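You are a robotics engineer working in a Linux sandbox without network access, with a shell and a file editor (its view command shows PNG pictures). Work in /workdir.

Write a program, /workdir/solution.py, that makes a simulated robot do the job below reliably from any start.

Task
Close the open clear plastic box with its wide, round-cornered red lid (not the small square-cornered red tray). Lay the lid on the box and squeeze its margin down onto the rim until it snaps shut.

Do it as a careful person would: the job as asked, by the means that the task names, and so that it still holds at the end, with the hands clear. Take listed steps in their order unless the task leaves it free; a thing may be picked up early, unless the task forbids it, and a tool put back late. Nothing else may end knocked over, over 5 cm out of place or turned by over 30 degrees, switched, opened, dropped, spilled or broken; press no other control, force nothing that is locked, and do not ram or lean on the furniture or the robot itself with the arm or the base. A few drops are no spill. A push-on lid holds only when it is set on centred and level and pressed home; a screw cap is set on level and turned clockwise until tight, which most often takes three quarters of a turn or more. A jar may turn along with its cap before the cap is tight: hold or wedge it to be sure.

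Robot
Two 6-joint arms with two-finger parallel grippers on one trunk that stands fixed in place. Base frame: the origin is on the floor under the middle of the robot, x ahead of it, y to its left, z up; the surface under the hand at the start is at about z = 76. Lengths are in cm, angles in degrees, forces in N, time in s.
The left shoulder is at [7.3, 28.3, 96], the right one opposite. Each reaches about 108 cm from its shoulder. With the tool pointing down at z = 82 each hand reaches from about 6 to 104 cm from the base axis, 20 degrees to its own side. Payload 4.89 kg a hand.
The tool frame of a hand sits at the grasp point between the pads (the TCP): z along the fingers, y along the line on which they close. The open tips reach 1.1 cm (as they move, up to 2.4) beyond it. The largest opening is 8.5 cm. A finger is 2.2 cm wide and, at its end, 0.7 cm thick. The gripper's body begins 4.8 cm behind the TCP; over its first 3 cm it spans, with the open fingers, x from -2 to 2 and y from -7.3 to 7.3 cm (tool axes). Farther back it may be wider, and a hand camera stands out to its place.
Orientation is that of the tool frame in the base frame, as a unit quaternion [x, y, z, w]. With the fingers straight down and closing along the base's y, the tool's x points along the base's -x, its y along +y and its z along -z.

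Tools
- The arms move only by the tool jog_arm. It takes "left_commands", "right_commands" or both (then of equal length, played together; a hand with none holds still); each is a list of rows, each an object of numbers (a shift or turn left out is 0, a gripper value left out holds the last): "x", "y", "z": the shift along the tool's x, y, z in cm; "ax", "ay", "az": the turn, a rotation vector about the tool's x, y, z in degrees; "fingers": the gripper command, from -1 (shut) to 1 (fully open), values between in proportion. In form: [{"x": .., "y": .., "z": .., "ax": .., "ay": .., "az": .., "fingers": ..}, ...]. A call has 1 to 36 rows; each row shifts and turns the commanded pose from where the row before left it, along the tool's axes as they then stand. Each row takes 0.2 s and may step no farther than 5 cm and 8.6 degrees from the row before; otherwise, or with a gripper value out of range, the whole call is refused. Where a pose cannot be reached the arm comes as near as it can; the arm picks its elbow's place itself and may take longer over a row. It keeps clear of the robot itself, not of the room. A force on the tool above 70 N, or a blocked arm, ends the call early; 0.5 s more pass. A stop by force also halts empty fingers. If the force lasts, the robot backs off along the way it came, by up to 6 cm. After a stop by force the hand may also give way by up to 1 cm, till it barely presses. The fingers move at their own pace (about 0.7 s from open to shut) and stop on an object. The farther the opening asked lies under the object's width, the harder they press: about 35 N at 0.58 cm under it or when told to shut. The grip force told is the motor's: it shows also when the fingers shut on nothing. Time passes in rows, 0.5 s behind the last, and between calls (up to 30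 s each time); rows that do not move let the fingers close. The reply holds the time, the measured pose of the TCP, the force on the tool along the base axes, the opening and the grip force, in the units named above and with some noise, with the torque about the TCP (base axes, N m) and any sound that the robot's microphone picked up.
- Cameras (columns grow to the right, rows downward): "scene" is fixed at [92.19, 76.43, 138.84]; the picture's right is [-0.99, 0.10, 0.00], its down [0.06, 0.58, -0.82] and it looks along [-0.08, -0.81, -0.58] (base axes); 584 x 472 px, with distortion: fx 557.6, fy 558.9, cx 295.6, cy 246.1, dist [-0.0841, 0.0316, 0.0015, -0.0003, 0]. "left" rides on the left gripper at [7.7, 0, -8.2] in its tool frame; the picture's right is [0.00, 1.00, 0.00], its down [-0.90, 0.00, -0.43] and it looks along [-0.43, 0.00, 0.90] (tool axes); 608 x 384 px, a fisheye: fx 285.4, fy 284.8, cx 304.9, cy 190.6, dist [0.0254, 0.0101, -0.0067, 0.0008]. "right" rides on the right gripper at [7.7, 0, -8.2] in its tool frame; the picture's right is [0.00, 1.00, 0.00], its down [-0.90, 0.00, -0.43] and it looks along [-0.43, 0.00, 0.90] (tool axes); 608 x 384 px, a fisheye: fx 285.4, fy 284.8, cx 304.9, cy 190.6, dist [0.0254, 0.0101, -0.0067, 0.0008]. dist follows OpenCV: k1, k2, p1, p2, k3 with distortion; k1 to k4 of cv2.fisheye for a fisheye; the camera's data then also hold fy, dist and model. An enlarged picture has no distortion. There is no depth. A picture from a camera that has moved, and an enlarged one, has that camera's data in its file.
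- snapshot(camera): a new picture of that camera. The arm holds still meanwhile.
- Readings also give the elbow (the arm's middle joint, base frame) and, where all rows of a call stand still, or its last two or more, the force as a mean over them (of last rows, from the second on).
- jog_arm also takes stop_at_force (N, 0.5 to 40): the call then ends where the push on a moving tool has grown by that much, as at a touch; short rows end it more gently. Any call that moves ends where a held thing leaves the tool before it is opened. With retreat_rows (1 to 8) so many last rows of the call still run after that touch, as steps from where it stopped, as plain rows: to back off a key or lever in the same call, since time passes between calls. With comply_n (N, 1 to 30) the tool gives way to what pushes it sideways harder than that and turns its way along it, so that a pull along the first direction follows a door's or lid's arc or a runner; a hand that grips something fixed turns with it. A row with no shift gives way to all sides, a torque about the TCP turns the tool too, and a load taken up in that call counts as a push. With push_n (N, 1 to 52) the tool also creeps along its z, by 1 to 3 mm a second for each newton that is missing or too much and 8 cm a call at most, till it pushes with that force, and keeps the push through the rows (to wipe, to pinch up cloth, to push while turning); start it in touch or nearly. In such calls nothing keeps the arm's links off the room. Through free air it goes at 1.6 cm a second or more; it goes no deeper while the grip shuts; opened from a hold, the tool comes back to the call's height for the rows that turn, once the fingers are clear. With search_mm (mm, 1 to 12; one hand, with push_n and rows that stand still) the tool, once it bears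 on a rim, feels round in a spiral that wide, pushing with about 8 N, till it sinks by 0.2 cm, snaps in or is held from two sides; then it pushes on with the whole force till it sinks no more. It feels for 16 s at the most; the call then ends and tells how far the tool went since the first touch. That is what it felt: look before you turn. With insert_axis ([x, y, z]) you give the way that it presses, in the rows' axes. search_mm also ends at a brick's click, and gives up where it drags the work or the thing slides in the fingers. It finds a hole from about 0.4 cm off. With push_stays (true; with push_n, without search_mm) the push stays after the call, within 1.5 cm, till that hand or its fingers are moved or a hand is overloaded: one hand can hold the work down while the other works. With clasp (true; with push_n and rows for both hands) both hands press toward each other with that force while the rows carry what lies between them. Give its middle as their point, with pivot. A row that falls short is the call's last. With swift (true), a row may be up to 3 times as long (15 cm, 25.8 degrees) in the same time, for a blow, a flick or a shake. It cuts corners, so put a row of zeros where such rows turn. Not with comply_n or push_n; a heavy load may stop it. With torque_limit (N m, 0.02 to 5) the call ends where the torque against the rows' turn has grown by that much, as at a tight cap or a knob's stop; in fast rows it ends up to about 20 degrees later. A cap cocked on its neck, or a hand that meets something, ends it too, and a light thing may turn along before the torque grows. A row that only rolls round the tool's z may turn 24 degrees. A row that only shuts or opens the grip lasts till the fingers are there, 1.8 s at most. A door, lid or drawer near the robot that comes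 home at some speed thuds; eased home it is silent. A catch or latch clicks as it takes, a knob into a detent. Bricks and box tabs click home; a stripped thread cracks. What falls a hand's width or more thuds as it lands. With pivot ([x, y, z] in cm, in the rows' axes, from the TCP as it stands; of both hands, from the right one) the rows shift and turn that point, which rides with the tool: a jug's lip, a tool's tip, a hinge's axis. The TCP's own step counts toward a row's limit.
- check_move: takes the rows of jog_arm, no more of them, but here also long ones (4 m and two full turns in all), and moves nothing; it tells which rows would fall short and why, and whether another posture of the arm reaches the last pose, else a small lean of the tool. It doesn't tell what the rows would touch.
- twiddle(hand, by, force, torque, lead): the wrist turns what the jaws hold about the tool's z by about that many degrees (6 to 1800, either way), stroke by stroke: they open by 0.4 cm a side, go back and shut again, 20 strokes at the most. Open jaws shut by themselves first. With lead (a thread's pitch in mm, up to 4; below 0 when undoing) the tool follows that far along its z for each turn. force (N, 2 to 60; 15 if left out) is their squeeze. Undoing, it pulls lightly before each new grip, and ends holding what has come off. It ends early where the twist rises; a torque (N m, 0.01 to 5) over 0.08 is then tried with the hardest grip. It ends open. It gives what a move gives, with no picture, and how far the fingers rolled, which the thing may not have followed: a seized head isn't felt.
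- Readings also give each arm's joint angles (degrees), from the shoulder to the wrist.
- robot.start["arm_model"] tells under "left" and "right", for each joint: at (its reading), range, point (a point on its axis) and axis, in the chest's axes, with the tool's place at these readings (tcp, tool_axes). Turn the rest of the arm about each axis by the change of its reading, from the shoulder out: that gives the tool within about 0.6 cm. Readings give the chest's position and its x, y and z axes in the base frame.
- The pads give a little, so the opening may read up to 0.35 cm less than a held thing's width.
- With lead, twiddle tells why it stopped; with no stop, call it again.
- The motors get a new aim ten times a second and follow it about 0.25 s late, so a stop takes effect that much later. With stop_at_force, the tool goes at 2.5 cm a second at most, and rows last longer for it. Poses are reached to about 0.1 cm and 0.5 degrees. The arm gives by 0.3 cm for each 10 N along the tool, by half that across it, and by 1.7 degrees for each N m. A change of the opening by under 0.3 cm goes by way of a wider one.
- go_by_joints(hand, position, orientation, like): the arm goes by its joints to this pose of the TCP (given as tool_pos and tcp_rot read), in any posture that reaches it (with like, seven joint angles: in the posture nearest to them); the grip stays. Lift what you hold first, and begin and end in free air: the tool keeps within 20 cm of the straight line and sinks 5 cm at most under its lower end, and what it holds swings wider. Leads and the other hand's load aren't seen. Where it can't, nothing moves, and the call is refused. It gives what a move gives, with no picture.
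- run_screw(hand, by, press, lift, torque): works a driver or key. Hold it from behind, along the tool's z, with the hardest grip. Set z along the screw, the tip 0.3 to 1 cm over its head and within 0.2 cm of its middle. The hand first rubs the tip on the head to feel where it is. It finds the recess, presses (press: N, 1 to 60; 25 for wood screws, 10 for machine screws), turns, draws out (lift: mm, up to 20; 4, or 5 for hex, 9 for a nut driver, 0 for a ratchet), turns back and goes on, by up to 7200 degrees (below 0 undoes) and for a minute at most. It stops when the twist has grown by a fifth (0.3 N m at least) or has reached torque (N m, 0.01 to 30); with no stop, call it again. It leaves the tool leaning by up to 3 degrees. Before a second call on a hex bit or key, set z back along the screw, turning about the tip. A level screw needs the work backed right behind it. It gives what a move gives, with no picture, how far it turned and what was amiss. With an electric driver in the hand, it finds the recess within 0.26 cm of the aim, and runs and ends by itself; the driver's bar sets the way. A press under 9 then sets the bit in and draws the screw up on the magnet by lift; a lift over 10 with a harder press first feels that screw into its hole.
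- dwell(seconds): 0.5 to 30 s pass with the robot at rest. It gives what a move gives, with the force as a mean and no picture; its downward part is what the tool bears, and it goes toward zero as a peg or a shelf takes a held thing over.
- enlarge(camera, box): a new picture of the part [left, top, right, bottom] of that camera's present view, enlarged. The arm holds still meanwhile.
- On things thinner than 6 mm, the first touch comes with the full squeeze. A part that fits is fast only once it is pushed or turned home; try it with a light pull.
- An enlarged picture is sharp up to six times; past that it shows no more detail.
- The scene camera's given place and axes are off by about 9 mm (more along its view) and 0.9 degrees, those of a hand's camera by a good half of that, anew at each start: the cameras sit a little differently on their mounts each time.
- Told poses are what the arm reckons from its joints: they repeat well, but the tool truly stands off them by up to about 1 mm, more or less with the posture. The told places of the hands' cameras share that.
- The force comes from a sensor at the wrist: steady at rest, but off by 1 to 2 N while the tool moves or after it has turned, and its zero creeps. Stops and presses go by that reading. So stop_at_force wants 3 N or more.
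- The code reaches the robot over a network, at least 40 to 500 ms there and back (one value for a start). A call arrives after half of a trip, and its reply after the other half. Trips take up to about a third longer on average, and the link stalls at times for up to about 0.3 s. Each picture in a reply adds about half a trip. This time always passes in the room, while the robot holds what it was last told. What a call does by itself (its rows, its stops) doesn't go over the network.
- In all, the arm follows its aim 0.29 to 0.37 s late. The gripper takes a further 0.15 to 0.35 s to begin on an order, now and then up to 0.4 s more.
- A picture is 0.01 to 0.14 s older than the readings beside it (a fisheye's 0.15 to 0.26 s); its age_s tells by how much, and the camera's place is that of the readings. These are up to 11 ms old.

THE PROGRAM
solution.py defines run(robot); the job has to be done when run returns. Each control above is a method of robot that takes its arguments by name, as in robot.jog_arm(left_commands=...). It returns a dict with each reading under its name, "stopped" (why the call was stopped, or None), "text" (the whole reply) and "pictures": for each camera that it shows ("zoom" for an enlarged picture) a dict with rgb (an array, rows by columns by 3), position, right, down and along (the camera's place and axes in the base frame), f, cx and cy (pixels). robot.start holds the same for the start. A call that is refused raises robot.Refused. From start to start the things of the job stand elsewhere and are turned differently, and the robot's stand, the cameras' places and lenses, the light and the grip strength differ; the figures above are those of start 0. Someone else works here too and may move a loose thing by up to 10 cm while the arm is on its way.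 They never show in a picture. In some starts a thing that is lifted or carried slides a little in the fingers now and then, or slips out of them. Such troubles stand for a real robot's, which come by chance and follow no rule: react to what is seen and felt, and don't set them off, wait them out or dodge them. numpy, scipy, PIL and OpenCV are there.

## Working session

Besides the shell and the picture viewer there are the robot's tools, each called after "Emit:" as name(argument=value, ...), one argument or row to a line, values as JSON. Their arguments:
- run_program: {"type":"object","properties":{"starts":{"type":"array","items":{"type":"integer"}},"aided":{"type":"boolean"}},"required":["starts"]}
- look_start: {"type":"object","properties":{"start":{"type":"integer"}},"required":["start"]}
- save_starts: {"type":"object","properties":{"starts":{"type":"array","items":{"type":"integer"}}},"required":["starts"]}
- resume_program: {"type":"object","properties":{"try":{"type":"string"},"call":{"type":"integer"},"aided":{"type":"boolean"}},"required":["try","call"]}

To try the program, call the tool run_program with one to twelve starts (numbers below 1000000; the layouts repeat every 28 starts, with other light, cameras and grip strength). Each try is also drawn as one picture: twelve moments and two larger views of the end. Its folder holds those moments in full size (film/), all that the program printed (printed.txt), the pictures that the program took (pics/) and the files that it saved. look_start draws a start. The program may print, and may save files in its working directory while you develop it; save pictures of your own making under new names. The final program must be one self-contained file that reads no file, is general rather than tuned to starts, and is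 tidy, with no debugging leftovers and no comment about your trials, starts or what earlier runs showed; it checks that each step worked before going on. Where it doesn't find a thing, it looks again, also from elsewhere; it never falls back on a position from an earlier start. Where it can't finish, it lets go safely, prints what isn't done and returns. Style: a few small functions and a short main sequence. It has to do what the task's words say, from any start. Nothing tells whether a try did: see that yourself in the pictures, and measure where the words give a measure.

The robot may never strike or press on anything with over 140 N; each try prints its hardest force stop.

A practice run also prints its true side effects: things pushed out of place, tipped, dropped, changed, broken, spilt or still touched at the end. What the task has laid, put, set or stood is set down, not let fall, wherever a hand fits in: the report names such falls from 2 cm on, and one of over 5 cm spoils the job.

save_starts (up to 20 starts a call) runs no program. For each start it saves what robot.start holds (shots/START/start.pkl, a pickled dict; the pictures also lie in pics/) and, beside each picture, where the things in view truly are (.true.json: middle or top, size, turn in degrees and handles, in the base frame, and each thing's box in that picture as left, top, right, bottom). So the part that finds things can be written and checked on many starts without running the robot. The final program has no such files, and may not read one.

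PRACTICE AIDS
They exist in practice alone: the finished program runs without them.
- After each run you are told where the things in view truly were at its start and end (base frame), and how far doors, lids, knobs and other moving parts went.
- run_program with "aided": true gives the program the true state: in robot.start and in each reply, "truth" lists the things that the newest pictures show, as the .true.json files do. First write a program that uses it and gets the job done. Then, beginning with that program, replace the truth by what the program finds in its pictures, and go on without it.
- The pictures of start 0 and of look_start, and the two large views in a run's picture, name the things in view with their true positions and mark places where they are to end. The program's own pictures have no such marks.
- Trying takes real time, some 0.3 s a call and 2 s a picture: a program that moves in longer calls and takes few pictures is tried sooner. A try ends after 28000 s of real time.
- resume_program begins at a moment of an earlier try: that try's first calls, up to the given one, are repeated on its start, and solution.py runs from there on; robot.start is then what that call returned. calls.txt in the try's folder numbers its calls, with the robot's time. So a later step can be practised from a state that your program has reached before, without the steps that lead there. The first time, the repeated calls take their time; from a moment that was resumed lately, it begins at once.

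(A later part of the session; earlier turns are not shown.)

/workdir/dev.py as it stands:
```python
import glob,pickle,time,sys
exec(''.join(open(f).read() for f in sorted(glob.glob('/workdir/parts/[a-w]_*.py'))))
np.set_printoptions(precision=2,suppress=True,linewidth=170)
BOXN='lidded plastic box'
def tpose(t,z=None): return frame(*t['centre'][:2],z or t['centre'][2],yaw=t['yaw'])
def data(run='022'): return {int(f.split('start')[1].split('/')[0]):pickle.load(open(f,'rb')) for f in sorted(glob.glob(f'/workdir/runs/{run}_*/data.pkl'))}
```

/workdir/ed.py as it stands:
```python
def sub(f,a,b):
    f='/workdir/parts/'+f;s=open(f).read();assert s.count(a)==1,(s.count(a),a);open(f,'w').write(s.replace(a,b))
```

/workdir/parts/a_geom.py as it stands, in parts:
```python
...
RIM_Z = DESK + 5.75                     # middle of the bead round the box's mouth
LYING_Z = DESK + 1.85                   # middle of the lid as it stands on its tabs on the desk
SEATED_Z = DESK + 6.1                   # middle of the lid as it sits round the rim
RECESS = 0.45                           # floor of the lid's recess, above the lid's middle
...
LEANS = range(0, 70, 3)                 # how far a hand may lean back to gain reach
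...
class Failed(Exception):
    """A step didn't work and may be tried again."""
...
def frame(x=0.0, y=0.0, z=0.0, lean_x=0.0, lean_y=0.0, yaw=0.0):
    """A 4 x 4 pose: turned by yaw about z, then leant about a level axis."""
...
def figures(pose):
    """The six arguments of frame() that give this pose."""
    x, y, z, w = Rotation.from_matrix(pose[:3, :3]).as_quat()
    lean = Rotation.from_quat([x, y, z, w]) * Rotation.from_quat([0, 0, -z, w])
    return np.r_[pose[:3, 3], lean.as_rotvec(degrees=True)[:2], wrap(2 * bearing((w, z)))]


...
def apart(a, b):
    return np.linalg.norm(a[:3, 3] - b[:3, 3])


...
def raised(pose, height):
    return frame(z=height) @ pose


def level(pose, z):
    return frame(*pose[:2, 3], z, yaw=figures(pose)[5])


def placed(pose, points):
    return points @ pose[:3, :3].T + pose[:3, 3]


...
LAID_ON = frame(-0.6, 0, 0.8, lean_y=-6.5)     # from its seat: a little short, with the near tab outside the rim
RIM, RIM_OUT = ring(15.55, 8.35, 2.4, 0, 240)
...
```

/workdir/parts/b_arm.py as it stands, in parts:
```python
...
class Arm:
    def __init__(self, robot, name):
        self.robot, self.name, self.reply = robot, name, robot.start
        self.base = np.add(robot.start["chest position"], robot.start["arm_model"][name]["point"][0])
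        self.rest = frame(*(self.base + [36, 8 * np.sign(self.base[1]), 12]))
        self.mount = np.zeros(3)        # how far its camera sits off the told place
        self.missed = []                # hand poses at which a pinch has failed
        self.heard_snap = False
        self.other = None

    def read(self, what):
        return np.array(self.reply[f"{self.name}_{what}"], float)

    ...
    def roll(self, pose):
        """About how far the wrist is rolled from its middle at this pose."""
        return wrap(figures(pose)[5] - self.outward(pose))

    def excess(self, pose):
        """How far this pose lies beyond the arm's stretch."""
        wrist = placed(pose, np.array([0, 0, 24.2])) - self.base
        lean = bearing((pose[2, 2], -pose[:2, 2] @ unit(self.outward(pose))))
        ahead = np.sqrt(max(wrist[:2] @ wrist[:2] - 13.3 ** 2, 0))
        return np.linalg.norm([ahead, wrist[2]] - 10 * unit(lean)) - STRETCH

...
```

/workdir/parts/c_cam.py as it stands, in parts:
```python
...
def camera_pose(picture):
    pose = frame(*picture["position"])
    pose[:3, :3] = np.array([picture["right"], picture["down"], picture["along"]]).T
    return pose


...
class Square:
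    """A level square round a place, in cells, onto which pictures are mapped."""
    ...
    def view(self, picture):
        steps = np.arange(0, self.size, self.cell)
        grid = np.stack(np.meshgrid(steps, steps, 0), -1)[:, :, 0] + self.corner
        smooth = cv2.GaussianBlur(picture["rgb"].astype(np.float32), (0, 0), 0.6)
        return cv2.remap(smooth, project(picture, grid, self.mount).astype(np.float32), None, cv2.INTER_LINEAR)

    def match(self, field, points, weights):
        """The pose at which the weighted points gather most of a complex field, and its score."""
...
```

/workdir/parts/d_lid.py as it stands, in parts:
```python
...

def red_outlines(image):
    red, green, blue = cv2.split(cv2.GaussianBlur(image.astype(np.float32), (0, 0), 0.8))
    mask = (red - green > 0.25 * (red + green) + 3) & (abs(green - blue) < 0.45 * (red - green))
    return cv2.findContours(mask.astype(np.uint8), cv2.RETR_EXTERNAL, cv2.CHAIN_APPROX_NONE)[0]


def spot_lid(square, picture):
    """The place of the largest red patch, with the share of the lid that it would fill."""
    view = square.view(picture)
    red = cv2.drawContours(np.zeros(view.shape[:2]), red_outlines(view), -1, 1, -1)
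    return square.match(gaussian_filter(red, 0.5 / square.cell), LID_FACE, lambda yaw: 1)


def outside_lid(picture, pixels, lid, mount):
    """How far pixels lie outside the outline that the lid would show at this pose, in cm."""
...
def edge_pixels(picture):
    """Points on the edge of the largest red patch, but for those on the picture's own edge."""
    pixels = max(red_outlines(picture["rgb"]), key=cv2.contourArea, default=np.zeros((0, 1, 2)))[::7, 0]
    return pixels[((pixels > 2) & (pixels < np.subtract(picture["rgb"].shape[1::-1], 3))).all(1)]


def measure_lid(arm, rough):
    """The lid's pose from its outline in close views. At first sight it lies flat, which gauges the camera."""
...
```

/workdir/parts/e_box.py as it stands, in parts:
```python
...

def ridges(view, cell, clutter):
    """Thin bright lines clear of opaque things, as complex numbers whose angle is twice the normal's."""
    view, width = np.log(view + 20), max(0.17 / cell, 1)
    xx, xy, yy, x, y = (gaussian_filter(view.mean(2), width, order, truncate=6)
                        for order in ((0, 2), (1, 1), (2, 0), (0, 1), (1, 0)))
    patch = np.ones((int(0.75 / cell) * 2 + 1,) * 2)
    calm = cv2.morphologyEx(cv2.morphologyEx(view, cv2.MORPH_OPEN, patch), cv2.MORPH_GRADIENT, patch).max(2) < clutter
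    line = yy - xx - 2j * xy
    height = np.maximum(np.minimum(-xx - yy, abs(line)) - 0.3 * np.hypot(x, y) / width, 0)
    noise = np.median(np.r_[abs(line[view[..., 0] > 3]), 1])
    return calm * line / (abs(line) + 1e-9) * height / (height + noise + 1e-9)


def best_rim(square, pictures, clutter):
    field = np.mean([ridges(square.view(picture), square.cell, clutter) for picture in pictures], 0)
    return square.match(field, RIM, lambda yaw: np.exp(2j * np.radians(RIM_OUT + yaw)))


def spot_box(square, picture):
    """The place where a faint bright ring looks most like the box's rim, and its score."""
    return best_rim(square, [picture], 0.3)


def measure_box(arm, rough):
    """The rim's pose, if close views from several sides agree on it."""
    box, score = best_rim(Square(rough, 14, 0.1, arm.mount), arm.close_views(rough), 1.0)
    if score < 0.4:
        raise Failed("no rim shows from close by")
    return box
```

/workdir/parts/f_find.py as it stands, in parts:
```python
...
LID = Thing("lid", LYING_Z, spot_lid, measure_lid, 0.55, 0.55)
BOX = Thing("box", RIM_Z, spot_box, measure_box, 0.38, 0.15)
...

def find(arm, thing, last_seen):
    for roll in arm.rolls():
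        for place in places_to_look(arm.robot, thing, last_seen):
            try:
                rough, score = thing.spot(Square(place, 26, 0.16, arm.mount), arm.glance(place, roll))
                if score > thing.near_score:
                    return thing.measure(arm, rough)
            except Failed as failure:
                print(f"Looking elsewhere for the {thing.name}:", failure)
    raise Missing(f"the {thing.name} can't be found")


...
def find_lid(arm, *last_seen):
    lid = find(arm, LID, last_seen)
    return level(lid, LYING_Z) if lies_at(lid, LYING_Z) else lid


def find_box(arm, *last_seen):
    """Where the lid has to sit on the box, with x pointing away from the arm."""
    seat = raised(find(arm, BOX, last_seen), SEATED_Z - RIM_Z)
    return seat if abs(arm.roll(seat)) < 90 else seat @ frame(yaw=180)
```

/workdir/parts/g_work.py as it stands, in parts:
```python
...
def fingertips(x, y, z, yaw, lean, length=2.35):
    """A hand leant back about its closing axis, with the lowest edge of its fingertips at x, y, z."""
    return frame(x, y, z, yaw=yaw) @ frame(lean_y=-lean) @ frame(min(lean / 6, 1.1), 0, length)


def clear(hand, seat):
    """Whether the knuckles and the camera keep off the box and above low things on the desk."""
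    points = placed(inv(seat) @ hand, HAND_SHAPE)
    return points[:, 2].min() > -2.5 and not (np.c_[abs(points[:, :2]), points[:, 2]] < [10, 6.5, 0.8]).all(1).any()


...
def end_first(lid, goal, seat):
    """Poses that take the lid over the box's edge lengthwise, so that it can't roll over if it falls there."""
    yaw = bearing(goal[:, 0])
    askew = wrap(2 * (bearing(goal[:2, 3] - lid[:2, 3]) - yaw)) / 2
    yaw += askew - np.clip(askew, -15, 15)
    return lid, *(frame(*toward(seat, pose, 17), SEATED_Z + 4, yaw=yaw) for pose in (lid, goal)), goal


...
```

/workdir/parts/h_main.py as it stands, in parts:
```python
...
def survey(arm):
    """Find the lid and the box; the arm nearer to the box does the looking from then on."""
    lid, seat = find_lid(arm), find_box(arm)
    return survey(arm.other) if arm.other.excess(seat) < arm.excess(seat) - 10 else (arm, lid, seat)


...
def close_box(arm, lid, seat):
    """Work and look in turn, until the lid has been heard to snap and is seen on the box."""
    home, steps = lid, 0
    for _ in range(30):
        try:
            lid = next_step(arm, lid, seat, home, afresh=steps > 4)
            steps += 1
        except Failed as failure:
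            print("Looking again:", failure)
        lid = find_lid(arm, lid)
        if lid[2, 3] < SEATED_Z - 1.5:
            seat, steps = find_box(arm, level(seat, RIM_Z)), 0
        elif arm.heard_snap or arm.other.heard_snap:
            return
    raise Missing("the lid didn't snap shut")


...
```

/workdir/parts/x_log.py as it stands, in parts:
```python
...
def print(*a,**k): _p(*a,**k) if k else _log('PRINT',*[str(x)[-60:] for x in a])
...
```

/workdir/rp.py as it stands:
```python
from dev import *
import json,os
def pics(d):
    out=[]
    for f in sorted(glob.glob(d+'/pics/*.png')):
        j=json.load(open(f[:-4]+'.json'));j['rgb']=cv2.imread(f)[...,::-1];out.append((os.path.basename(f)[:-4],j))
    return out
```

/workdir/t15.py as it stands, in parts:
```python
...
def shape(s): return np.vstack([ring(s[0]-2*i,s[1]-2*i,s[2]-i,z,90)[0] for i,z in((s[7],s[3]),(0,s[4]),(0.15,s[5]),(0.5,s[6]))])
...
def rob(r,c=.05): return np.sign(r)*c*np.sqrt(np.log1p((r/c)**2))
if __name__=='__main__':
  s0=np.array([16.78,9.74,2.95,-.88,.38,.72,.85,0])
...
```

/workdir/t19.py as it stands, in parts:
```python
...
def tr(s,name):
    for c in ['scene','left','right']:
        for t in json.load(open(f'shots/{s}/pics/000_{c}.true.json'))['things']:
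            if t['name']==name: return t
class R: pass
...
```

```bash
cd /workdir && cat > t21.py <<'E'
exec(open('t19.py').read().split('rng=')[0])
for s in (15,11,14,17):
    r=R();r.start=pickle.load(open(f'shots/{s}/start.pkl','rb'));l,o=Arm(r,'left'),Arm(r,'right');l.other=o;o.other=l
    home=tpose(tr(s,'lid'),LYING_Z);seat=tpose(tr(s,BOXN),SEATED_Z);seat=seat if abs(l.roll(seat))<90 else seat@frame(yaw=180)
    print(s,figures(home),figures(seat))
    if s!=15: continue
    out=[]
    for e,end in enumerate((seat@LAID_ON,seat@LAID_ON@frame(yaw=180))):
        way=np.array(end_first(home,end,seat))
        for (x,y,yaw),flip,lean in product(((7.8,0,90),(-7.8,0,90),(0,4.3,0),(0,-4.3,0)),(0,180),LEANS):
            P=way@fingertips(x,y,RECESS,yaw+flip,lean)
            for a in(l,o): out.append((max(a.excess(p) for p in P),a.name,e,x,y,flip,lean,np.round([a.excess(p) for p in P],1),[int(clear(p,seat)) for p in P],[int(a.roll(p)) for p in P]))
    for q in sorted(out,key=lambda q:q[0])[:5]: print(*q[1:])
E
python3 t21.py
```

```text
15 [  81.3    -7.8    77.85   -0.      0.   -135.  ] [104.4  13.6  82.1   0.    0.  -50. ]
left 0 -7.8 0 0 63 [-14.3 -12.3  -2.9  -4.4] [0, 1, 1, 0] [-16, -10, -19, 57]
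left 0 -7.8 0 0 66 [-14.1 -12.3  -2.9  -3.9] [0, 1, 1, 0] [-16, -10, -19, 58]
left 0 -7.8 0 0 69 [-13.8 -12.3  -2.8  -3.2] [0, 1, 1, 0] [-16, -11, -19, 58]
left 0 -7.8 0 0 60 [-14.4 -12.2  -2.8  -4.8] [0, 1, 1, 1] [-16, -10, -19, 57]
left 0 -7.8 0 0 57 [-14.4 -11.9  -2.6  -5.1] [0, 1, 1, 1] [-16, -10, -19, 57]
11 [  81.3    -7.8    77.85   -0.      0.   -135.  ] [107.8  24.7  82.1   0.    0.   27. ]
14 [  84.9    -4.2    77.85   -0.      0.   -135.  ] [108.1  29.8  82.1   0.    0.    3. ]
17 [  81.3    -7.8    77.85   -0.      0.   -135.  ] [102.9  27.8  82.1   0.    0.  -50. ]
```

```bash
cd /workdir && python3 - <<'E'
import glob,re,numpy as np
ok=[];bad=[];mv=[]
for f in sorted(glob.glob('runs/0[45]*/log.txt')):
    L=open(f).read().splitlines()
    for i,l in enumerate(L):
        w=l.split()
        if len(w)>3 and w[1]=='best_rim' and w[2]=='3': (bad if 'EXC' in L[i+1] or 'None' in L[i+1] else ok).append(float(w[3]))
        if len(w)>1 and w[1] in('MOVED','BOXMOVE'): mv.append((f.split('/')[1],l[:70]))
print(len(ok),sorted(ok)[:12],np.median(ok));print(len(bad),sorted(bad)[-12:])
for m in mv[:14]: print(*m)
E
```

```text
34 [0.4, 0.58, 0.59, 0.61, 0.62, 0.65, 0.65, 0.66, 0.68, 0.68, 0.71, 0.71] 0.8
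32 [0.33, 0.34, 0.34, 0.35, 0.35, 0.36, 0.36, 0.36, 0.37, 0.37, 0.38, 0.38]
040_start128 128 BOXMOVE [101.3, 19.5, 79.1] [82.2, -0.9, 79.6]
042_start140 34 MOVED thin hex bolt [59.6, -53.5, 77.8] [136.1, 27.7, 76.8]
042_start140 38 MOVED thin hex bolt [136.1, 27.7, 76.8] [59.6, -53.5, 77.8]
042_start140 38 MOVED thin hex bolt [59.6, -53.5, 77.8] [136.1, 27.7, 76.8]
042_start140 38 MOVED thin hex bolt [136.1, 27.7, 76.8] [59.6, -53.5, 77.8]
042_start140 38 MOVED thin hex bolt [59.6, -53.5, 77.8] [136.1, 27.7, 76.8]
042_start140 42 MOVED thin hex bolt [136.1, 27.7, 76.8] [59.6, -53.5, 77.8]
042_start140 69 MOVED thin hex bolt [59.6, -53.5, 77.8] [136.1, 27.7, 76.8]
042_start140 73 MOVED thin hex bolt [136.1, 27.7, 76.8] [59.6, -53.5, 77.8]
042_start140 107 MOVED thin hex bolt [59.6, -53.5, 77.8] [136.1, 27.7, 76.8]
042_start140 112 MOVED thin hex bolt [136.1, 27.7, 76.8] [59.6, -53.5, 77.8]
042_start140 112 MOVED thin hex bolt [59.6, -53.5, 77.8] [136.1, 27.7, 76.8]
042_start140 113 MOVED thin hex bolt [136.1, 27.7, 76.8] [59.6, -53.5, 77.8]
042_start140 113 MOVED thin hex bolt [59.6, -53.5, 77.8] [136.1, 27.7, 76.8]
```

```bash
cd /workdir && grep -A1 "best_rim 3 0.4" runs/0[45]*/log.txt | cut -c1-150; grep -h "MOVED lid\|BOXMOVE" runs/0[345]*/log.txt -H | cut -c1-110 | head -20; nproc; cat > t22.py <<'E'
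from rp import *
import re,multiprocessing as mp
def job(d):
    P=pics(d);log=open(d+'/log.txt').read() if os.path.exists(d+'/log.txt') else ''
    s=int(d.split('start')[1])%28;box=None
    for c in ['scene','left','right']:
        for t in json.load(open(f'shots/{s}/pics/000_{c}.true.json'))['things']:
            if t['name']==BOXN: box=tpose(t,RIM_Z)
    class A:
        mount=np.zeros(3)
        def close_views(s,r): return s.v
    arms={'left':A(),'right':A()};out=[]
    for i in range(len(P)-3):
        n=P[i][0].split('_')[1]
        if n in arms and all('zoom' in P[i+k][0] for k in(1,2,3)):
            a=arms[n];a.v=[P[i+k][1] for k in(1,2,3)]
            # aim point: least-squares meeting of the central rays
            M=np.zeros((3,3));b=np.zeros(3)
            for v in a.v: u=np.array(v['along']);Q=np.eye(3)-np.outer(u,u);M+=Q;b+=Q@v['position']
            red=min(len(edge_pixels(v)) for v in a.v)
            if not a.mount.any():
                try: measure_lid(a,spot_lid(Square(frame(*np.linalg.solve(M,b)[:2],LYING_Z),26,.16),P[i][1])[0])
                except Failed: pass
                continue
            c=np.mean([np.array(v['position'])+np.array(v['along'])*(RIM_Z-v['position'][2])/v['along'][2] for v in a.v],0)
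            if all(v['rgb'][v['rgb'].shape[0]//2,v['rgb'].shape[1]//2,0]>1.7*v['rgb'][v['rgb'].shape[0]//2,v['rgb'].shape[1]//2,1] for v in a.v): continue
            r,sc=best_rim(Square(frame(*c),14,.1,a.mount),a.v,1.0)
            out.append((d[5:],P[i][0],round(sc,2),round(apart(r,box),1),round(apart(frame(*c),box),1)))
    return out
if __name__=='__main__':
    D=[d for r in sys.argv[1:] for d in sorted(glob.glob(f'runs/{r}_*'))]
    with mp.Pool(4) as p: R=sum(p.map(job,D),[])
    T=sorted((r for r in R if r[3]<1.5),key=lambda r:r[2]);F=sorted((r for r in R if r[3]>=1.5),key=lambda r:-r[2])
    print(len(T),*T[:10],sep='\n');print(len(F),*F[:12],sep='\n')
E
OMP_NUM_THREADS=1 timeout 550 python3 t22.py 039 041 042 045 050 051 052 053
```

```text
runs/051_start15/log.txt:129 best_rim 3 0.40
runs/051_start15/log.txt-129 measure_box err [0.1 -0.0 2.8 0.0 0.0 -0.1]
runs/033_start13/log.txt:78 BOXMOVE [100.3, 16.7, 79.0] [101.9, 17.6, 79.0]
runs/040_start128/log.txt:128 BOXMOVE [101.3, 19.5, 79.1] [82.2, -0.9, 79.6]
runs/043_start13/log.txt:91 BOXMOVE [100.3, 16.7, 79.0] [100.7, 9.1, 79.0]
runs/043_start26/log.txt:187 BOXMOVE [74.0, 28.4, 79.0] [72.6, 29.2, 79.0]
runs/054_start116/log.txt:60 MOVED lid [81.5, -7.7, 77.9] [81.5, -7.7, 81.1]
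runs/054_start116/log.txt:63 MOVED lid [81.5, -7.7, 81.1] [81.3, -3.2, 77.8]
runs/054_start116/log.txt:79 MOVED lid [81.3, -3.2, 77.8] [81.3, -3.2, 80.8]
runs/054_start116/log.txt:89 MOVED lid [81.4, -3.3, 80.9] [81.4, -3.3, 77.8]
runs/054_start116/log.txt:124 MOVED lid [81.4, -3.2, 77.8] [81.4, -3.2, 81.1]
runs/054_start116/log.txt:133 MOVED lid [81.5, -3.2, 81.2] [81.5, -3.2, 77.8]
runs/054_start116/log.txt:151 MOVED lid [81.5, -3.2, 77.8] [81.5, -3.2, 81.2]
runs/054_start116/log.txt:160 MOVED lid [81.5, -3.2, 81.1] [81.6, -3.2, 77.8]
runs/054_start116/log.txt:177 MOVED lid [81.6, -3.1, 77.8] [81.6, -3.1, 81.1]
runs/054_start116/log.txt:186 MOVED lid [81.5, -3.2, 81.1] [81.6, -3.2, 77.8]
runs/054_start116/log.txt:221 MOVED lid [81.7, -3.1, 77.8] [81.7, -3.1, 81.1]
runs/054_start116/log.txt:224 MOVED lid [81.7, -3.1, 81.1] [83.8, 2.7, 77.8]
runs/054_start116/log.txt:241 MOVED lid [83.9, 2.6, 77.8] [83.9, 2.6, 81.1]
runs/054_start116/log.txt:244 BOXMOVE [88.4, 17.5, 79.0] [88.6, 22.9, 79.0]
runs/054_start116/log.txt:250 MOVED lid [83.8, 2.5, 81.2] [83.8, 2.6, 77.8]
runs/054_start116/log.txt:267 MOVED lid [83.8, 2.6, 77.8] [83.8, 2.6, 81.1]
2
131
('039_start15', '176_left', np.float64(0.3), np.float64(1.4), np.float64(5.8))
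('051_start9', '017_left', np.float64(0.31), np.float64(0.7), np.float64(5.2))
('039_start9', '017_right', np.float64(0.34), np.float64(1.1), np.float64(5.8))
('051_start15', '017_left', np.float64(0.35), np.float64(1.3), np.float64(5.6))
('051_start15', '083_left', np.float64(0.39), np.float64(0.2), np.float64(4.6))
('045_start18', '093_left', np.float64(0.41), np.float64(1.4), np.float64(5.7))
('052_start235', '017_left', np.float64(0.41), np.float64(0.7), np.float64(5.5))
('050_start3', '210_left', np.float64(0.42), np.float64(0.6), np.float64(3.1))
('052_start224', '017_left', np.float64(0.42), np.float64(1.4), np.float64(5.6))
('042_start158', '017_left', np.float64(0.46), np.float64(0.7), np.float64(5.2))
19
('052_start227', '042_left', np.float64(0.54), np.float64(2.5), np.float64(4.7))
('051_start18', '179_left', np.float64(0.4), np.float64(1.6), np.float64(5.7))
('039_start15', '133_left', np.float64(0.35), np.float64(1.7), np.float64(5.7))
('039_start15', '065_left', np.float64(0.34), np.float64(1.7), np.float64(5.9))
('051_start15', '187_left', np.float64(0.22), np.float64(41.9), np.float64(43.8))
('051_start25', '081_left', np.float64(0.2), np.float64(43.1), np.float64(45.2))
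('051_start25', '120_left', np.float64(0.2), np.float64(43.2), np.float64(45.4))
('051_start25', '129_left', np.float64(0.18), np.float64(43.3), np.float64(45.6))
('051_start15', '167_left', np.float64(0.17), np.float64(18.4), np.float64(16.2))
('051_start15', '241_left', np.float64(0.17), np.float64(41.0), np.float64(38.5))
('051_start25', '110_left', np.float64(0.16), np.float64(22.3), np.float64(25.8))
('052_start226', '016_left', np.float64(0.14), np.float64(51.5), np.float64(48.8))
```

```bash
cd /workdir && sed -i 's/^            r,sc=best_rim/            if apart(frame(*c),box)<9: c=box[:3,3]+[.5,-.5,0]\n            r,sc=best_rim/; s/round(sc,2),round(apart(r,box),1),round(apart(frame(\*c),box),1)/round(float(sc),2),round(float(apart(r,box)),1),round(float(apart(frame(*c),box)),1)/' t22.py && sed -i 's/mp.Pool(4)/mp.Pool(2)/; s/T\[:10\]/T[:16]/' t22.py; OMP_NUM_THREADS=1 timeout 570 python3 t22.py 039 041 042 045 050 051 052 053; grep "best_rim\|carry\|measure_box" runs/051_start15/log.txt | cut -c1-120 | head -40
```

```text
134
('051_start15', '083_left', 0.4, 0.2, 0.7)
('050_start3', '210_left', 0.41, 0.6, 0.7)
('039_start3', '041_left', 0.54, 0.9, 0.7)
('045_start3', '405_left', 0.56, 1.1, 0.7)
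('051_start18', '088_left', 0.58, 0.1, 0.7)
('051_start25', '139_left', 0.59, 0.1, 0.7)
('041_start116', '104_left', 0.6, 0.4, 0.7)
('042_start159', '016_left', 0.61, 0.1, 0.7)
('051_start25', '017_left', 0.61, 0.1, 0.7)
('039_start15', '017_left', 0.62, 0.1, 0.7)
('051_start9', '017_left', 0.62, 0.3, 0.7)
('039_start15', '089_left', 0.63, 0.1, 0.7)
('039_start15', '133_left', 0.63, 0.1, 0.7)
('039_start15', '176_left', 0.63, 0.2, 0.7)
('039_start15', '197_left', 0.64, 0.2, 0.7)
('051_start6', '017_left', 0.64, 0.3, 0.7)
16
('052_start227', '042_left', 0.53, 2.5, 0.7)
('051_start15', '187_left', 0.22, 41.9, 43.8)
('051_start25', '081_left', 0.2, 43.1, 45.2)
('051_start25', '120_left', 0.2, 43.2, 45.4)
('051_start25', '129_left', 0.18, 43.3, 45.6)
('051_start15', '167_left', 0.17, 18.4, 16.2)
('051_start15', '241_left', 0.17, 41.0, 38.5)
('051_start25', '110_left', 0.16, 22.3, 25.8)
('052_start226', '016_left', 0.14, 51.5, 48.8)
('052_start230', '017_left', 0.14, 51.3, 51.1)
('053_start226', '016_left', 0.14, 53.5, 48.7)
('051_start15', '232_left', 0.13, 22.0, 17.9)
22 best_rim 1 0.61
27 best_rim 1 0.38
36 best_rim 3 0.68
36 measure_box err [0.1 -0.1 2.8 0.0 0.0 0.2]
54 carry EXC test: held thing let go | rel 1.6 7.2 -8 z79.9 t43 box 104.5 13.7 130 t0
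86 best_rim 1 0.23
94 best_rim 3 0.34
94 measure_box EXC no rim shows from close by | rel 1.6 7.2 -8 z79.9 t43 box 104.5 13.7 130 t0
94 best_rim 1 0.35
102 best_rim 1 0.23
111 best_rim 3 0.38
111 measure_box EXC no rim shows from close by | rel 1.6 7.2 -8 z79.9 t43 box 104.5 13.7 130 t0
117 best_rim 1 0.15
120 best_rim 1 0.21
129 best_rim 3 0.40
129 measure_box err [0.1 -0.0 2.8 0.0 0.0 -0.1]
153 carry  | rel -1.8 31.6 -85 z77.8 t0 box 104.7 13.7 129 t0
168 best_rim 1 0.34
176 best_rim 3 0.66
176 measure_box err [0.1 0.0 2.8 0.0 0.0 -0.1]
193 carry EXC test: held thing let go | rel 0.5 11.9 -35 z77.8 t0 box 104.7 13.7 129 t0
206 best_rim 1 0.20
215 best_rim 3 0.30
215 measure_box EXC no rim shows from close by | rel 0.5 11.9 -35 z77.8 t0 box 104.7 13.7 129 t0
215 best_rim 1 0.36
223 best_rim 1 0.24
231 best_rim 3 0.28
231 measure_box EXC no rim shows from close by | rel 0.5 11.9 -35 z77.8 t0 box 104.7 13.7 129 t0
237 best_rim 1 0.24
246 best_rim 3 0.33
246 measure_box EXC no rim shows from close by | rel 0.5 11.9 -35 z77.8 t0 box 104.7 13.7 129 t0
252 best_rim 1 0.18
260 best_rim 3 0.18
260 measure_box EXC no rim shows from close by | rel 0.5 11.9 -35 z77.8 t0 box 104.7 13.7 129 t0
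266 best_rim 1 0.22
275 best_rim 3 0.12
275 measure_box EXC no rim shows from close by | rel 0.5 11.9 -35 z77.8 t0 box 104.7 13.7 129 t0
281 best_rim 1 0.18
281 measure_box EXC the place is too far off to look at | rel 0.5 11.9 -35 z77.8 t0 box 104.7 13.7 129 t0
284 best_rim 1 0.29
```

```bash
cd /workdir && grep "best_rim 3\|carry\|measure_box err" runs/051_start15/log.txt | cut -c1-90 | tail -n +16 | tr '\n' ';'; echo; cat > t23.py <<'E'
from rp import *
d=sys.argv[1];P=pics(d);box=frame(*map(float,sys.argv[2:4]),RIM_Z,yaw=float(sys.argv[4]))
class A:
    mount=np.zeros(3)
    def close_views(s,r): return s.v
a=A();ims=[]
for i in range(len(P)-3):
    n=P[i][0].split('_')[1]
    if n=='left' and all('zoom' in P[i+k][0] for k in(1,2,3)):
        a.v=[P[i+k][1] for k in(1,2,3)]
        c=frame(*np.mean([np.array(v['position'])+np.array(v['along'])*(RIM_Z-v['position'][2])/v['along'][2] for v in a.v],0))
        if not a.mount.any(): measure_lid(a,spot_lid(Square(level(c,LYING_Z),26,.16),P[i][1])[0]);continue
        g,gs=spot_box(Square(box,26,.16,a.mount),P[i][1])
        r,sc=best_rim(Square(box,14,.1,a.mount),a.v,1.0)
        print(P[i][0],f'aim off {apart(c,box):.0f} glance {gs:.2f} off {apart(g,box):.1f} close {sc:.2f} off {apart(r,box):.1f}')
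        if P[i][0][:3] in sys.argv[5:]:
            sq=Square(box,14,.1,a.mount);V=[sq.view(v) for v in a.v];F=np.mean([ridges(v,.1,1.) for v in V],0)
            ims.append(np.hstack([np.clip(v*1.6,0,255) for v in V]+[np.dstack([abs(F)*255]*3)]))
if ims: cv2.imwrite('my/m.png',np.vstack(ims)[...,::-1].astype(np.uint8))
E
python3 t23.py runs/051_start15 104.6 13.7 130
```

```text
275 best_rim 3 0.12;293 best_rim 3 0.25;307 best_rim 3 0.32;323 best_rim 3 0.30;337 best_rim 3 0.33;351 best_rim 3 0.11;364 best_rim 3 0.14;378 best_rim 3 0.17;393 best_rim 3 0.19;407 best_rim 3 0.65;407 measure_box err [0.1 -0.0 2.8 0.0 0.0 -0.3];423 carry  | rel 0.9 -0.1 0 z82.8 t7 box 104.8 13.7 129 t0;
017_left aim off 5 glance 0.39 off 0.2 close 0.68 off 0.2
038_left aim off 5 glance 0.25 off 11.3 close 0.30 off 0.2
050_left aim off 4 glance 0.22 off 7.9 close 0.35 off 0.2
060_left aim off 6 glance 0.24 off 8.5 close 0.38 off 0.2
071_left aim off 4 glance 0.22 off 7.1 close 0.43 off 0.2
083_left aim off 4 glance 0.20 off 1.2 close 0.40 off 0.2
102_left aim off 31 glance 0.10 off 21.4 close 0.00 off 3.8
112_left aim off 6 glance 0.34 off 0.4 close 0.65 off 0.1
130_left aim off 11 glance 0.26 off 11.9 close 0.16 off 0.1
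139_left aim off 7 glance 0.19 off 9.7 close 0.44 off 0.1
149_left aim off 9 glance 0.24 off 10.8 close 0.36 off 0.0
158_left aim off 10 glance 0.23 off 11.6 close 0.31 off 0.1
167_left aim off 16 glance 0.16 off 19.0 close 0.29 off 0.2
176_left aim off 18 glance 0.28 off 0.5 close 0.06 off 4.8
187_left aim off 44 glance 0.00 off 16.5 close 0.00 off 6.3
196_left aim off 9 glance 0.20 off 10.2 close 0.44 off 0.1
206_left aim off 12 glance 0.29 off 12.7 close 0.29 off 0.2
215_left aim off 12 glance 0.22 off 13.5 close 0.21 off 0.2
223_left aim off 19 glance 0.19 off 18.8 close 0.19 off 0.2
232_left aim off 18 glance 0.25 off 12.8 close 0.08 off 3.5
241_left aim off 39 glance 0.10 off 6.3 close 0.00 off 6.3
249_left aim off 48 glance 0.18 off 17.6 close 0.00 off 6.3
258_left aim off 5 glance 0.35 off 0.2 close 0.65 off 0.1
275_left aim off 6 glance 0.31 off 0.6 close 0.38 off 1.0
288_left aim off 7 glance 0.34 off 1.9 close 0.58 off 1.3
301_left aim off 6 glance 0.18 off 10.6 close 0.71 off 1.2
```

```bash
cd /workdir && cat > t24.py <<'E'
from rp import *
P=dict(pics('runs/051_start15'));box=frame(104.6,13.7,RIM_Z,yaw=130);ims=[]
for n in('038_left','060_left','139_left','301_left'):
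    sq=Square(box,26,.16);v=sq.view(P[n]);F=ridges(v,.16,.3);g,s=spot_box(sq,P[n])
    f=np.dstack([abs(F)*255]*3).astype(np.uint8).copy()
    for p in (placed(g,RIM[::6])[:,:2]-sq.corner[:2])/.16: cv2.circle(f,tuple(p.astype(int)),1,(255,0,0),-1)
    ims.append(np.vstack([np.clip(v*1.6,0,255).astype(np.uint8),f]))
cv2.imwrite('my/m.png',np.hstack(ims)[...,::-1])
E
python3 t24.py
```

```text
(no output)
```

View /workdir/my/m.png

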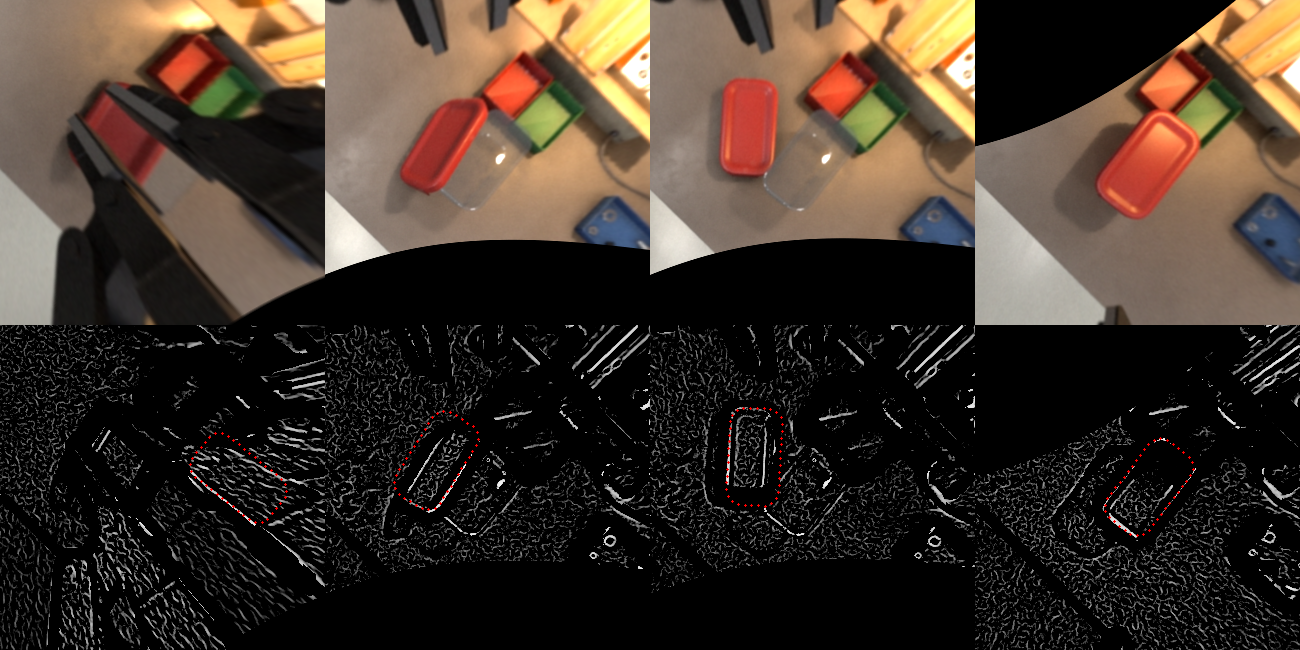

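```bash
cd /workdir && cp -r parts old/parts052 && python3 - <<'E'
from ed import *
sub('d_lid.py','''def red_outlines(image):
    red, green, blue = cv2.split(cv2.GaussianBlur(image.astype(np.float32), (0, 0), 0.8))
    mask = (red - green > 0.25 * (red + green) + 3) & (abs(green - blue) < 0.45 * (red - green))
    return cv2.findContours(mask.astype(np.uint8), cv2.RETR_EXTERNAL, cv2.CHAIN_APPROX_NONE)[0]
''','''def is_red(image):
    red, green, blue = cv2.split(cv2.GaussianBlur(image.astype(np.float32), (0, 0), 0.8))
    return (red - green > 0.25 * (red + green) + 3) & (abs(green - blue) < 0.45 * (red - green))


def red_outlines(image):
    return cv2.findContours(is_red(image).astype(np.uint8), cv2.RETR_EXTERNAL, cv2.CHAIN_APPROX_NONE)[0]
''')
sub('e_box.py','''def ridges(view, cell, clutter):
    """Thin bright lines clear of opaque things, as complex numbers whose angle is twice the normal's."""
    view, width = np.log(view + 20), max(0.17 / cell, 1)''','''def ridges(image, cell, clutter):
    """Thin bright lines clear of opaque things, as complex numbers whose angle is twice the normal's."""
    view, width = np.log(image + 20), max(0.17 / cell, 1)''')
sub('e_box.py','return calm * line','return (calm & ~is_red(image)) * line')
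sub('e_box.py','''    """The rim's pose, if close views from several sides agree on it."""
    box, score = best_rim(Square(rough, 14, 0.1, arm.mount), arm.close_views(rough), 1.0)
    if score < 0.4:
        raise Failed("no rim shows from close by")
    return box
''','''    """The lid's seat on the box, with x pointing away from the arm, if close views agree on the rim."""
    rim, score = best_rim(Square(rough, 20, 0.1, arm.mount), arm.close_views(rough), 1.0)
    if score < 0.3:
        raise Failed("no rim shows from close by")
    return level(rim, SEATED_Z) @ frame(yaw=0 if abs(arm.roll(rim)) < 90 else 180)
''')
sub('f_find.py','def find(arm, thing, last_seen):','def find(arm, thing, *last_seen):')
sub('f_find.py','find(arm, LID, last_seen)','find(arm, LID, *last_seen)')
sub('f_find.py','''def find_box(arm, *last_seen):
    """Where the lid has to sit on the box, with x pointing away from the arm."""
    seat = raised(find(arm, BOX, last_seen), SEATED_Z - RIM_Z)
    return seat if abs(arm.roll(seat)) < 90 else seat @ frame(yaw=180)
''','''def check_box(arm, seat):
    """Measure the box anew where it stood; look for it if it is gone from there."""
    rim = level(seat, RIM_Z)
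    try:
        return measure_box(arm, rim)
    except Failed:
        return find(arm, BOX, rim)
''')
sub('h_main.py','find_lid(arm), find_box(arm)','find_lid(arm), find(arm, BOX)')
sub('h_main.py','find_box(arm, level(seat, RIM_Z))','check_box(arm, seat)')
E
cat > t22.py <<'E'
from rp import *
import re,multiprocessing as mp
aimof=lambda V:frame(*np.mean([placed(camera_pose(v),np.array([0,-7.7,27.5])) for v in V],0))
def job(d):
    P=pics(d);s=int(d.split('start')[1])%28;box=None
    for c in ['scene','left','right']:
        for t in json.load(open(f'shots/{s}/pics/000_{c}.true.json'))['things']:
            if t['name']==BOXN: box=tpose(t,RIM_Z)
    class A:
        mount=np.zeros(3)
        def close_views(s,r): return s.v
    arms={'left':A(),'right':A()};out=[]
    for i in range(len(P)-3):
        n=P[i][0].split('_')[1]
        if n in arms and all('zoom' in P[i+k][0] for k in(1,2,3)):
            a=arms[n];a.v=[P[i+k][1] for k in(1,2,3)];c=aimof(a.v)
            if not a.mount.any():
                try: measure_lid(a,spot_lid(Square(level(c,LYING_Z),26,.16),P[i][1])[0])
                except Failed: pass
                continue
            if abs(c[2,3]-RIM_Z)>.25: continue
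            r,sc=best_rim(Square(level(c,RIM_Z),20,.1,a.mount),a.v,1.0);g,gs=spot_box(Square(box,26,.16,a.mount),P[i][1])
            out.append((d[5:],P[i][0],*[round(float(x),2) for x in(sc,apart(r,box),apart(c,box),gs,apart(g,box))]))
    return out
if __name__=='__main__':
    D=[d for r in sys.argv[1:] for d in sorted(glob.glob(f'runs/{r}_*'))]
    with mp.Pool(2) as p: R=sum(p.map(job,D),[])
    T=sorted((r for r in R if r[3]<1.5),key=lambda r:r[2]);F=sorted((r for r in R if r[3]>=1.5),key=lambda r:-r[2])
    print(len(T));[print(*r) for r in T[:20]];print(len(F));[print(*r) for r in F[:12]]
E
OMP_NUM_THREADS=1 timeout 570 python3 t22.py 039 041 042 045 050 051 052 053
```

```text
141
039_start15 242_left 0.24 1.43 1.01 0.09 15.08
051_start15 215_left 0.24 0.25 13.29 0.12 20.26
042_start164 069_left 0.25 0.92 1.18 0.15 13.6
051_start7 081_left 0.31 0.41 1.43 0.1 11.68
051_start15 083_left 0.33 0.21 1.21 0.15 19.18
051_start15 206_left 0.34 0.4 12.54 0.22 0.4
051_start15 158_left 0.35 0.29 12.04 0.09 16.12
051_start15 060_left 0.39 0.05 8.41 0.16 0.85
051_start15 149_left 0.39 0.26 10.61 0.11 14.42
051_start15 071_left 0.41 0.19 6.97 0.07 16.56
051_start15 139_left 0.47 0.11 9.53 0.18 0.35
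051_start15 196_left 0.47 0.27 11.11 0.21 0.37
050_start3 110_left 0.49 0.42 6.04 0.4 0.45
041_start116 104_left 0.51 0.35 0.4 0.34 0.27
051_start18 088_left 0.55 0.14 0.8 0.18 0.92
051_start25 139_left 0.57 0.07 0.33 0.36 0.29
039_start15 017_left 0.59 0.14 0.26 0.39 0.28
039_start15 176_left 0.59 0.16 0.33 0.37 0.34
051_start25 017_left 0.59 0.08 0.42 0.38 0.36
039_start15 089_left 0.6 0.15 0.16 0.37 0.13
38
052_start234 118_left 0.34 2.35 0.9 0.1 16.38
051_start6 132_left 0.29 2.03 0.47 0.09 20.38
053_start232 097_left 0.29 2.23 0.71 0.1 14.64
039_start9 069_right 0.28 2.55 1.07 0.14 7.8
042_start159 068_left 0.28 1.52 1.01 0.11 7.07
052_start231 070_left 0.28 1.54 0.74 0.12 3.11
045_start18 170_left 0.26 2.74 1.47 0.15 11.47
051_start18 116_left 0.26 3.93 14.15 0.2 0.38
051_start7 128_left 0.26 1.81 1.13 0.1 3.21
045_start14 337_left 0.25 2.68 0.72 0.13 1.95
051_start15 187_left 0.25 44.03 41.91 0.01 24.3
051_start15 249_left 0.24 44.02 44.69 0.13 1.1
```

```bash
cd /workdir && python3 - <<'E'
from ed import *
sub('e_box.py','def measure_box(arm, rough):','def measure_box(arm, rough, seen_there=False):')
sub('e_box.py','    if score < 0.3:','    if score < (0.2 if seen_there and apart(rim, rough) < 3 else 0.4):')
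sub('f_find.py','return measure_box(arm, rim)','return measure_box(arm, rim, seen_there=True)')
sub('f_find.py','"""Measure the box anew where it stood; look for it if it is gone from there."""','"""Measure the box anew where it stood, though the lid may hide half of it; look for it if it is gone."""')
E
cat > t25.py <<'E'
from rp import *
import multiprocessing as mp
def job(d):
    P=pics(d);s=int(d.split('start')[1])%28;box=None
    for c in ['scene','left','right']:
        for t in json.load(open(f'shots/{s}/pics/000_{c}.true.json'))['things']:
            if t['name']==BOXN: box=tpose(t,RIM_Z)
    sc=[i for i,p in enumerate(P) if 'scene' in p[0] and p[0][:3]!='000'][1]
    g,gs=spot_box(Square(frame(88,0,RIM_Z),55,.25),P[sc][1])
    v=P[sc+1][1];c=frame(*placed(camera_pose(v),np.array([0,-10.3,32.9]))[:2],RIM_Z)
    h,hs=spot_box(Square(c,26,.16),v)
    return f"{d.split('start')[1]}({s}) {gs:.2f}/{apart(g,box):.0f} aim{apart(c,box):.0f} {hs:.2f}/{apart(h,box):.0f}"
if __name__=='__main__':
    D=[d for r in sys.argv[1:] for d in sorted(glob.glob(f'runs/{r}_*'))]
    with mp.Pool(2) as p: print(*p.map(job,D),sep=' | ')
E
OMP_NUM_THREADS=1 timeout 570 python3 t25.py 039 042 051 052
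```

```text
1(1) 0.63/2 aim25 0.21/32 | 11(11) 0.81/2 aim44 0.28/52 | 13(13) 0.74/1 aim32 0.15/37 | 14(14) 0.86/1 aim40 0.24/46 | 15(15) 0.60/0 aim30 0.18/35 | 21(21) 0.65/2 aim18 0.38/1 | 3(3) 0.66/1 aim17 0.24/4 | 9(9) 0.85/1 aim21 0.23/8 | 140(0) 0.50/1 aim1 0.83/1 | 147(7) 0.59/3 aim3 0.64/0 | 156(16) 0.48/1 aim1 0.67/1 | 157(17) 0.67/1 aim1 0.70/0 | 158(18) 0.79/2 aim2 0.39/1 | 159(19) 0.81/1 aim1 0.39/0 | 160(20) 0.65/2 aim2 0.40/0 | 162(22) 0.77/0 aim0 0.29/1 | 163(23) 0.84/1 aim1 0.37/0 | 164(24) 0.45/1 aim1 0.36/1 | 165(25) 0.26/2 aim2 0.51/0 | 167(27) 0.66/1 aim1 0.34/0 | 11(11) 0.81/2 aim2 0.69/0 | 14(14) 0.85/1 aim1 0.66/0 | 15(15) 0.61/0 aim0 0.34/1 | 17(17) 0.41/1 aim1 0.63/1 | 18(18) 0.69/1 aim1 0.60/0 | 19(19) 0.67/1 aim1 0.53/1 | 25(25) 0.81/1 aim1 0.34/1 | 6(6) 0.58/3 aim3 0.76/0 | 7(7) 0.85/1 aim1 0.36/1 | 9(9) 0.86/1 aim1 0.27/1 | 224(0) 0.65/2 aim2 0.72/1 | 225(1) 0.72/1 aim1 0.60/1 | 226(2) 0.35/1 aim31 0.22/43 | 227(3) 0.41/2 aim2 0.49/0 | 228(4) 0.43/2 aim2 0.38/0 | 229(5) 0.72/0 aim0 0.60/0 | 230(6) 0.35/1 aim28 0.30/43 | 231(7) 0.56/1 aim1 0.50/1 | 232(8) 0.64/0 aim0 0.68/0 | 233(9) 0.44/2 aim2 0.33/0 | 234(10) 0.65/2 aim2 0.39/1 | 235(11) 0.80/2 aim2 0.77/1
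```

```bash
cd /workdir && cat > t26.py <<'E'
from rp import *
import multiprocessing as mp
def job(d):
    P=pics(d);s=int(d.split('start')[1])%28;box=None;o=[]
    for c in ['scene','left','right']:
        for t in json.load(open(f'shots/{s}/pics/000_{c}.true.json'))['things']:
            if t['name']==BOXN: box=tpose(t,RIM_Z)
    for p in [p for p in P if 'scene' in p[0] and p[0][:3]!='000'][1:2]:
        sq=Square(frame(88,0,RIM_Z),55,.25);F=ridges(sq.view(p[1]),.25,.3);W=lambda yaw: np.exp(2j*np.radians(RIM_OUT+yaw))
        g,gs=sq.match(F,RIM,W);x,y=((box[:2,3]-sq.corner[:2])/.25).astype(int);F[max(y-56,0):y+56,x-56:x+56]=0;h,hs=sq.match(F,RIM,W)
        o.append(f"{gs:.2f} {hs:.2f}@{h[0,3]:.0f},{h[1,3]:.0f}")
    return o
if __name__=='__main__':
    D=[d for r in sys.argv[1:] for d in sorted(glob.glob(f'runs/{r}_*'))]
    with mp.Pool(2) as p: print(*sum(p.map(job,D),[]),sep=' | ')
E
OMP_NUM_THREADS=1 timeout 570 python3 t26.py 042 052
```

```text
0.50 0.12@68,-10 | 0.59 0.24@48,-25 | 0.48 0.18@70,21 | 0.67 0.21@50,-4 | 0.79 0.20@92,-32 | 0.81 0.20@86,-27 | 0.65 0.24@87,25 | 0.77 0.23@46,40 | 0.84 0.24@112,-14 | 0.45 0.22@47,-28 | 0.26 0.23@67,24 | 0.66 0.17@84,22 | 0.65 0.28@113,-44 | 0.72 0.19@43,-34 | 0.35 0.20@88,-0 | 0.41 0.24@43,32 | 0.43 0.24@53,34 | 0.72 0.24@48,-10 | 0.35 0.18@120,-13 | 0.56 0.33@41,-16 | 0.64 0.29@48,-2 | 0.44 0.18@47,27 | 0.65 0.24@50,-2 | 0.80 0.27@111,-17
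```

```bash
cd /workdir && cat > t27.py <<'E'
from rp import *
o=[]
for d in [d for r in sys.argv[1:] for d in sorted(glob.glob(f'runs/{r}_*'))]:
    P=[]
    for f in sorted(glob.glob(d+'/pics/*.png'))[3:9]:
        j=json.load(open(f[:-4]+'.json'));j['rgb']=cv2.imread(f)[...,::-1];P.append((f,j))
    V=[p for f,p in P if 'zoom' in f][:3]
    class A:
        mount=np.zeros(3)
        def close_views(s,r): return V
    a=A();c=np.mean([placed(camera_pose(v),np.array([0,-7.7,27.5])) for v in V],0)
    lid=measure_lid(a,spot_lid(Square(frame(*c[:2],LYING_Z),14,.16),V[0])[0])
    m=[abs(outside_lid(v,edge_pixels(v),lid,a.mount))<.1 for v in V]
    o.append(f"{np.concatenate(m).mean():.2f}/{sum(map(len,m))}/{np.linalg.norm(a.mount):.1f}")
print(*o)
E
timeout 570 python3 t27.py 039 042 051 052
```

```text
1.00/428/0.5 1.00/438/0.6 0.99/428/0.5 1.00/428/0.4 1.00/431/0.8 1.00/425/0.5 1.00/427/0.4 1.00/424/1.1 1.00/421/0.9 1.00/437/0.6 0.91/421/0.6 1.00/430/0.3 1.00/420/0.7 1.00/414/1.1 1.00/439/0.8 1.00/436/0.6 1.00/441/0.9 1.00/408/1.4 1.00/428/0.3 1.00/408/1.2 1.00/441/0.6 1.00/430/0.4 1.00/421/0.7 1.00/432/0.5 1.00/430/0.3 0.99/441/0.6 0.96/429/0.4 0.91/423/0.4 1.00/450/1.3 0.98/415/0.8 1.00/414/0.8 1.00/443/1.0 1.00/414/0.7 1.00/433/0.5 1.00/442/0.7 1.00/436/0.5 1.00/431/0.3 1.00/434/0.9 1.00/426/0.2 1.00/424/0.4 1.00/425/0.5 1.00/423/0.7
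```

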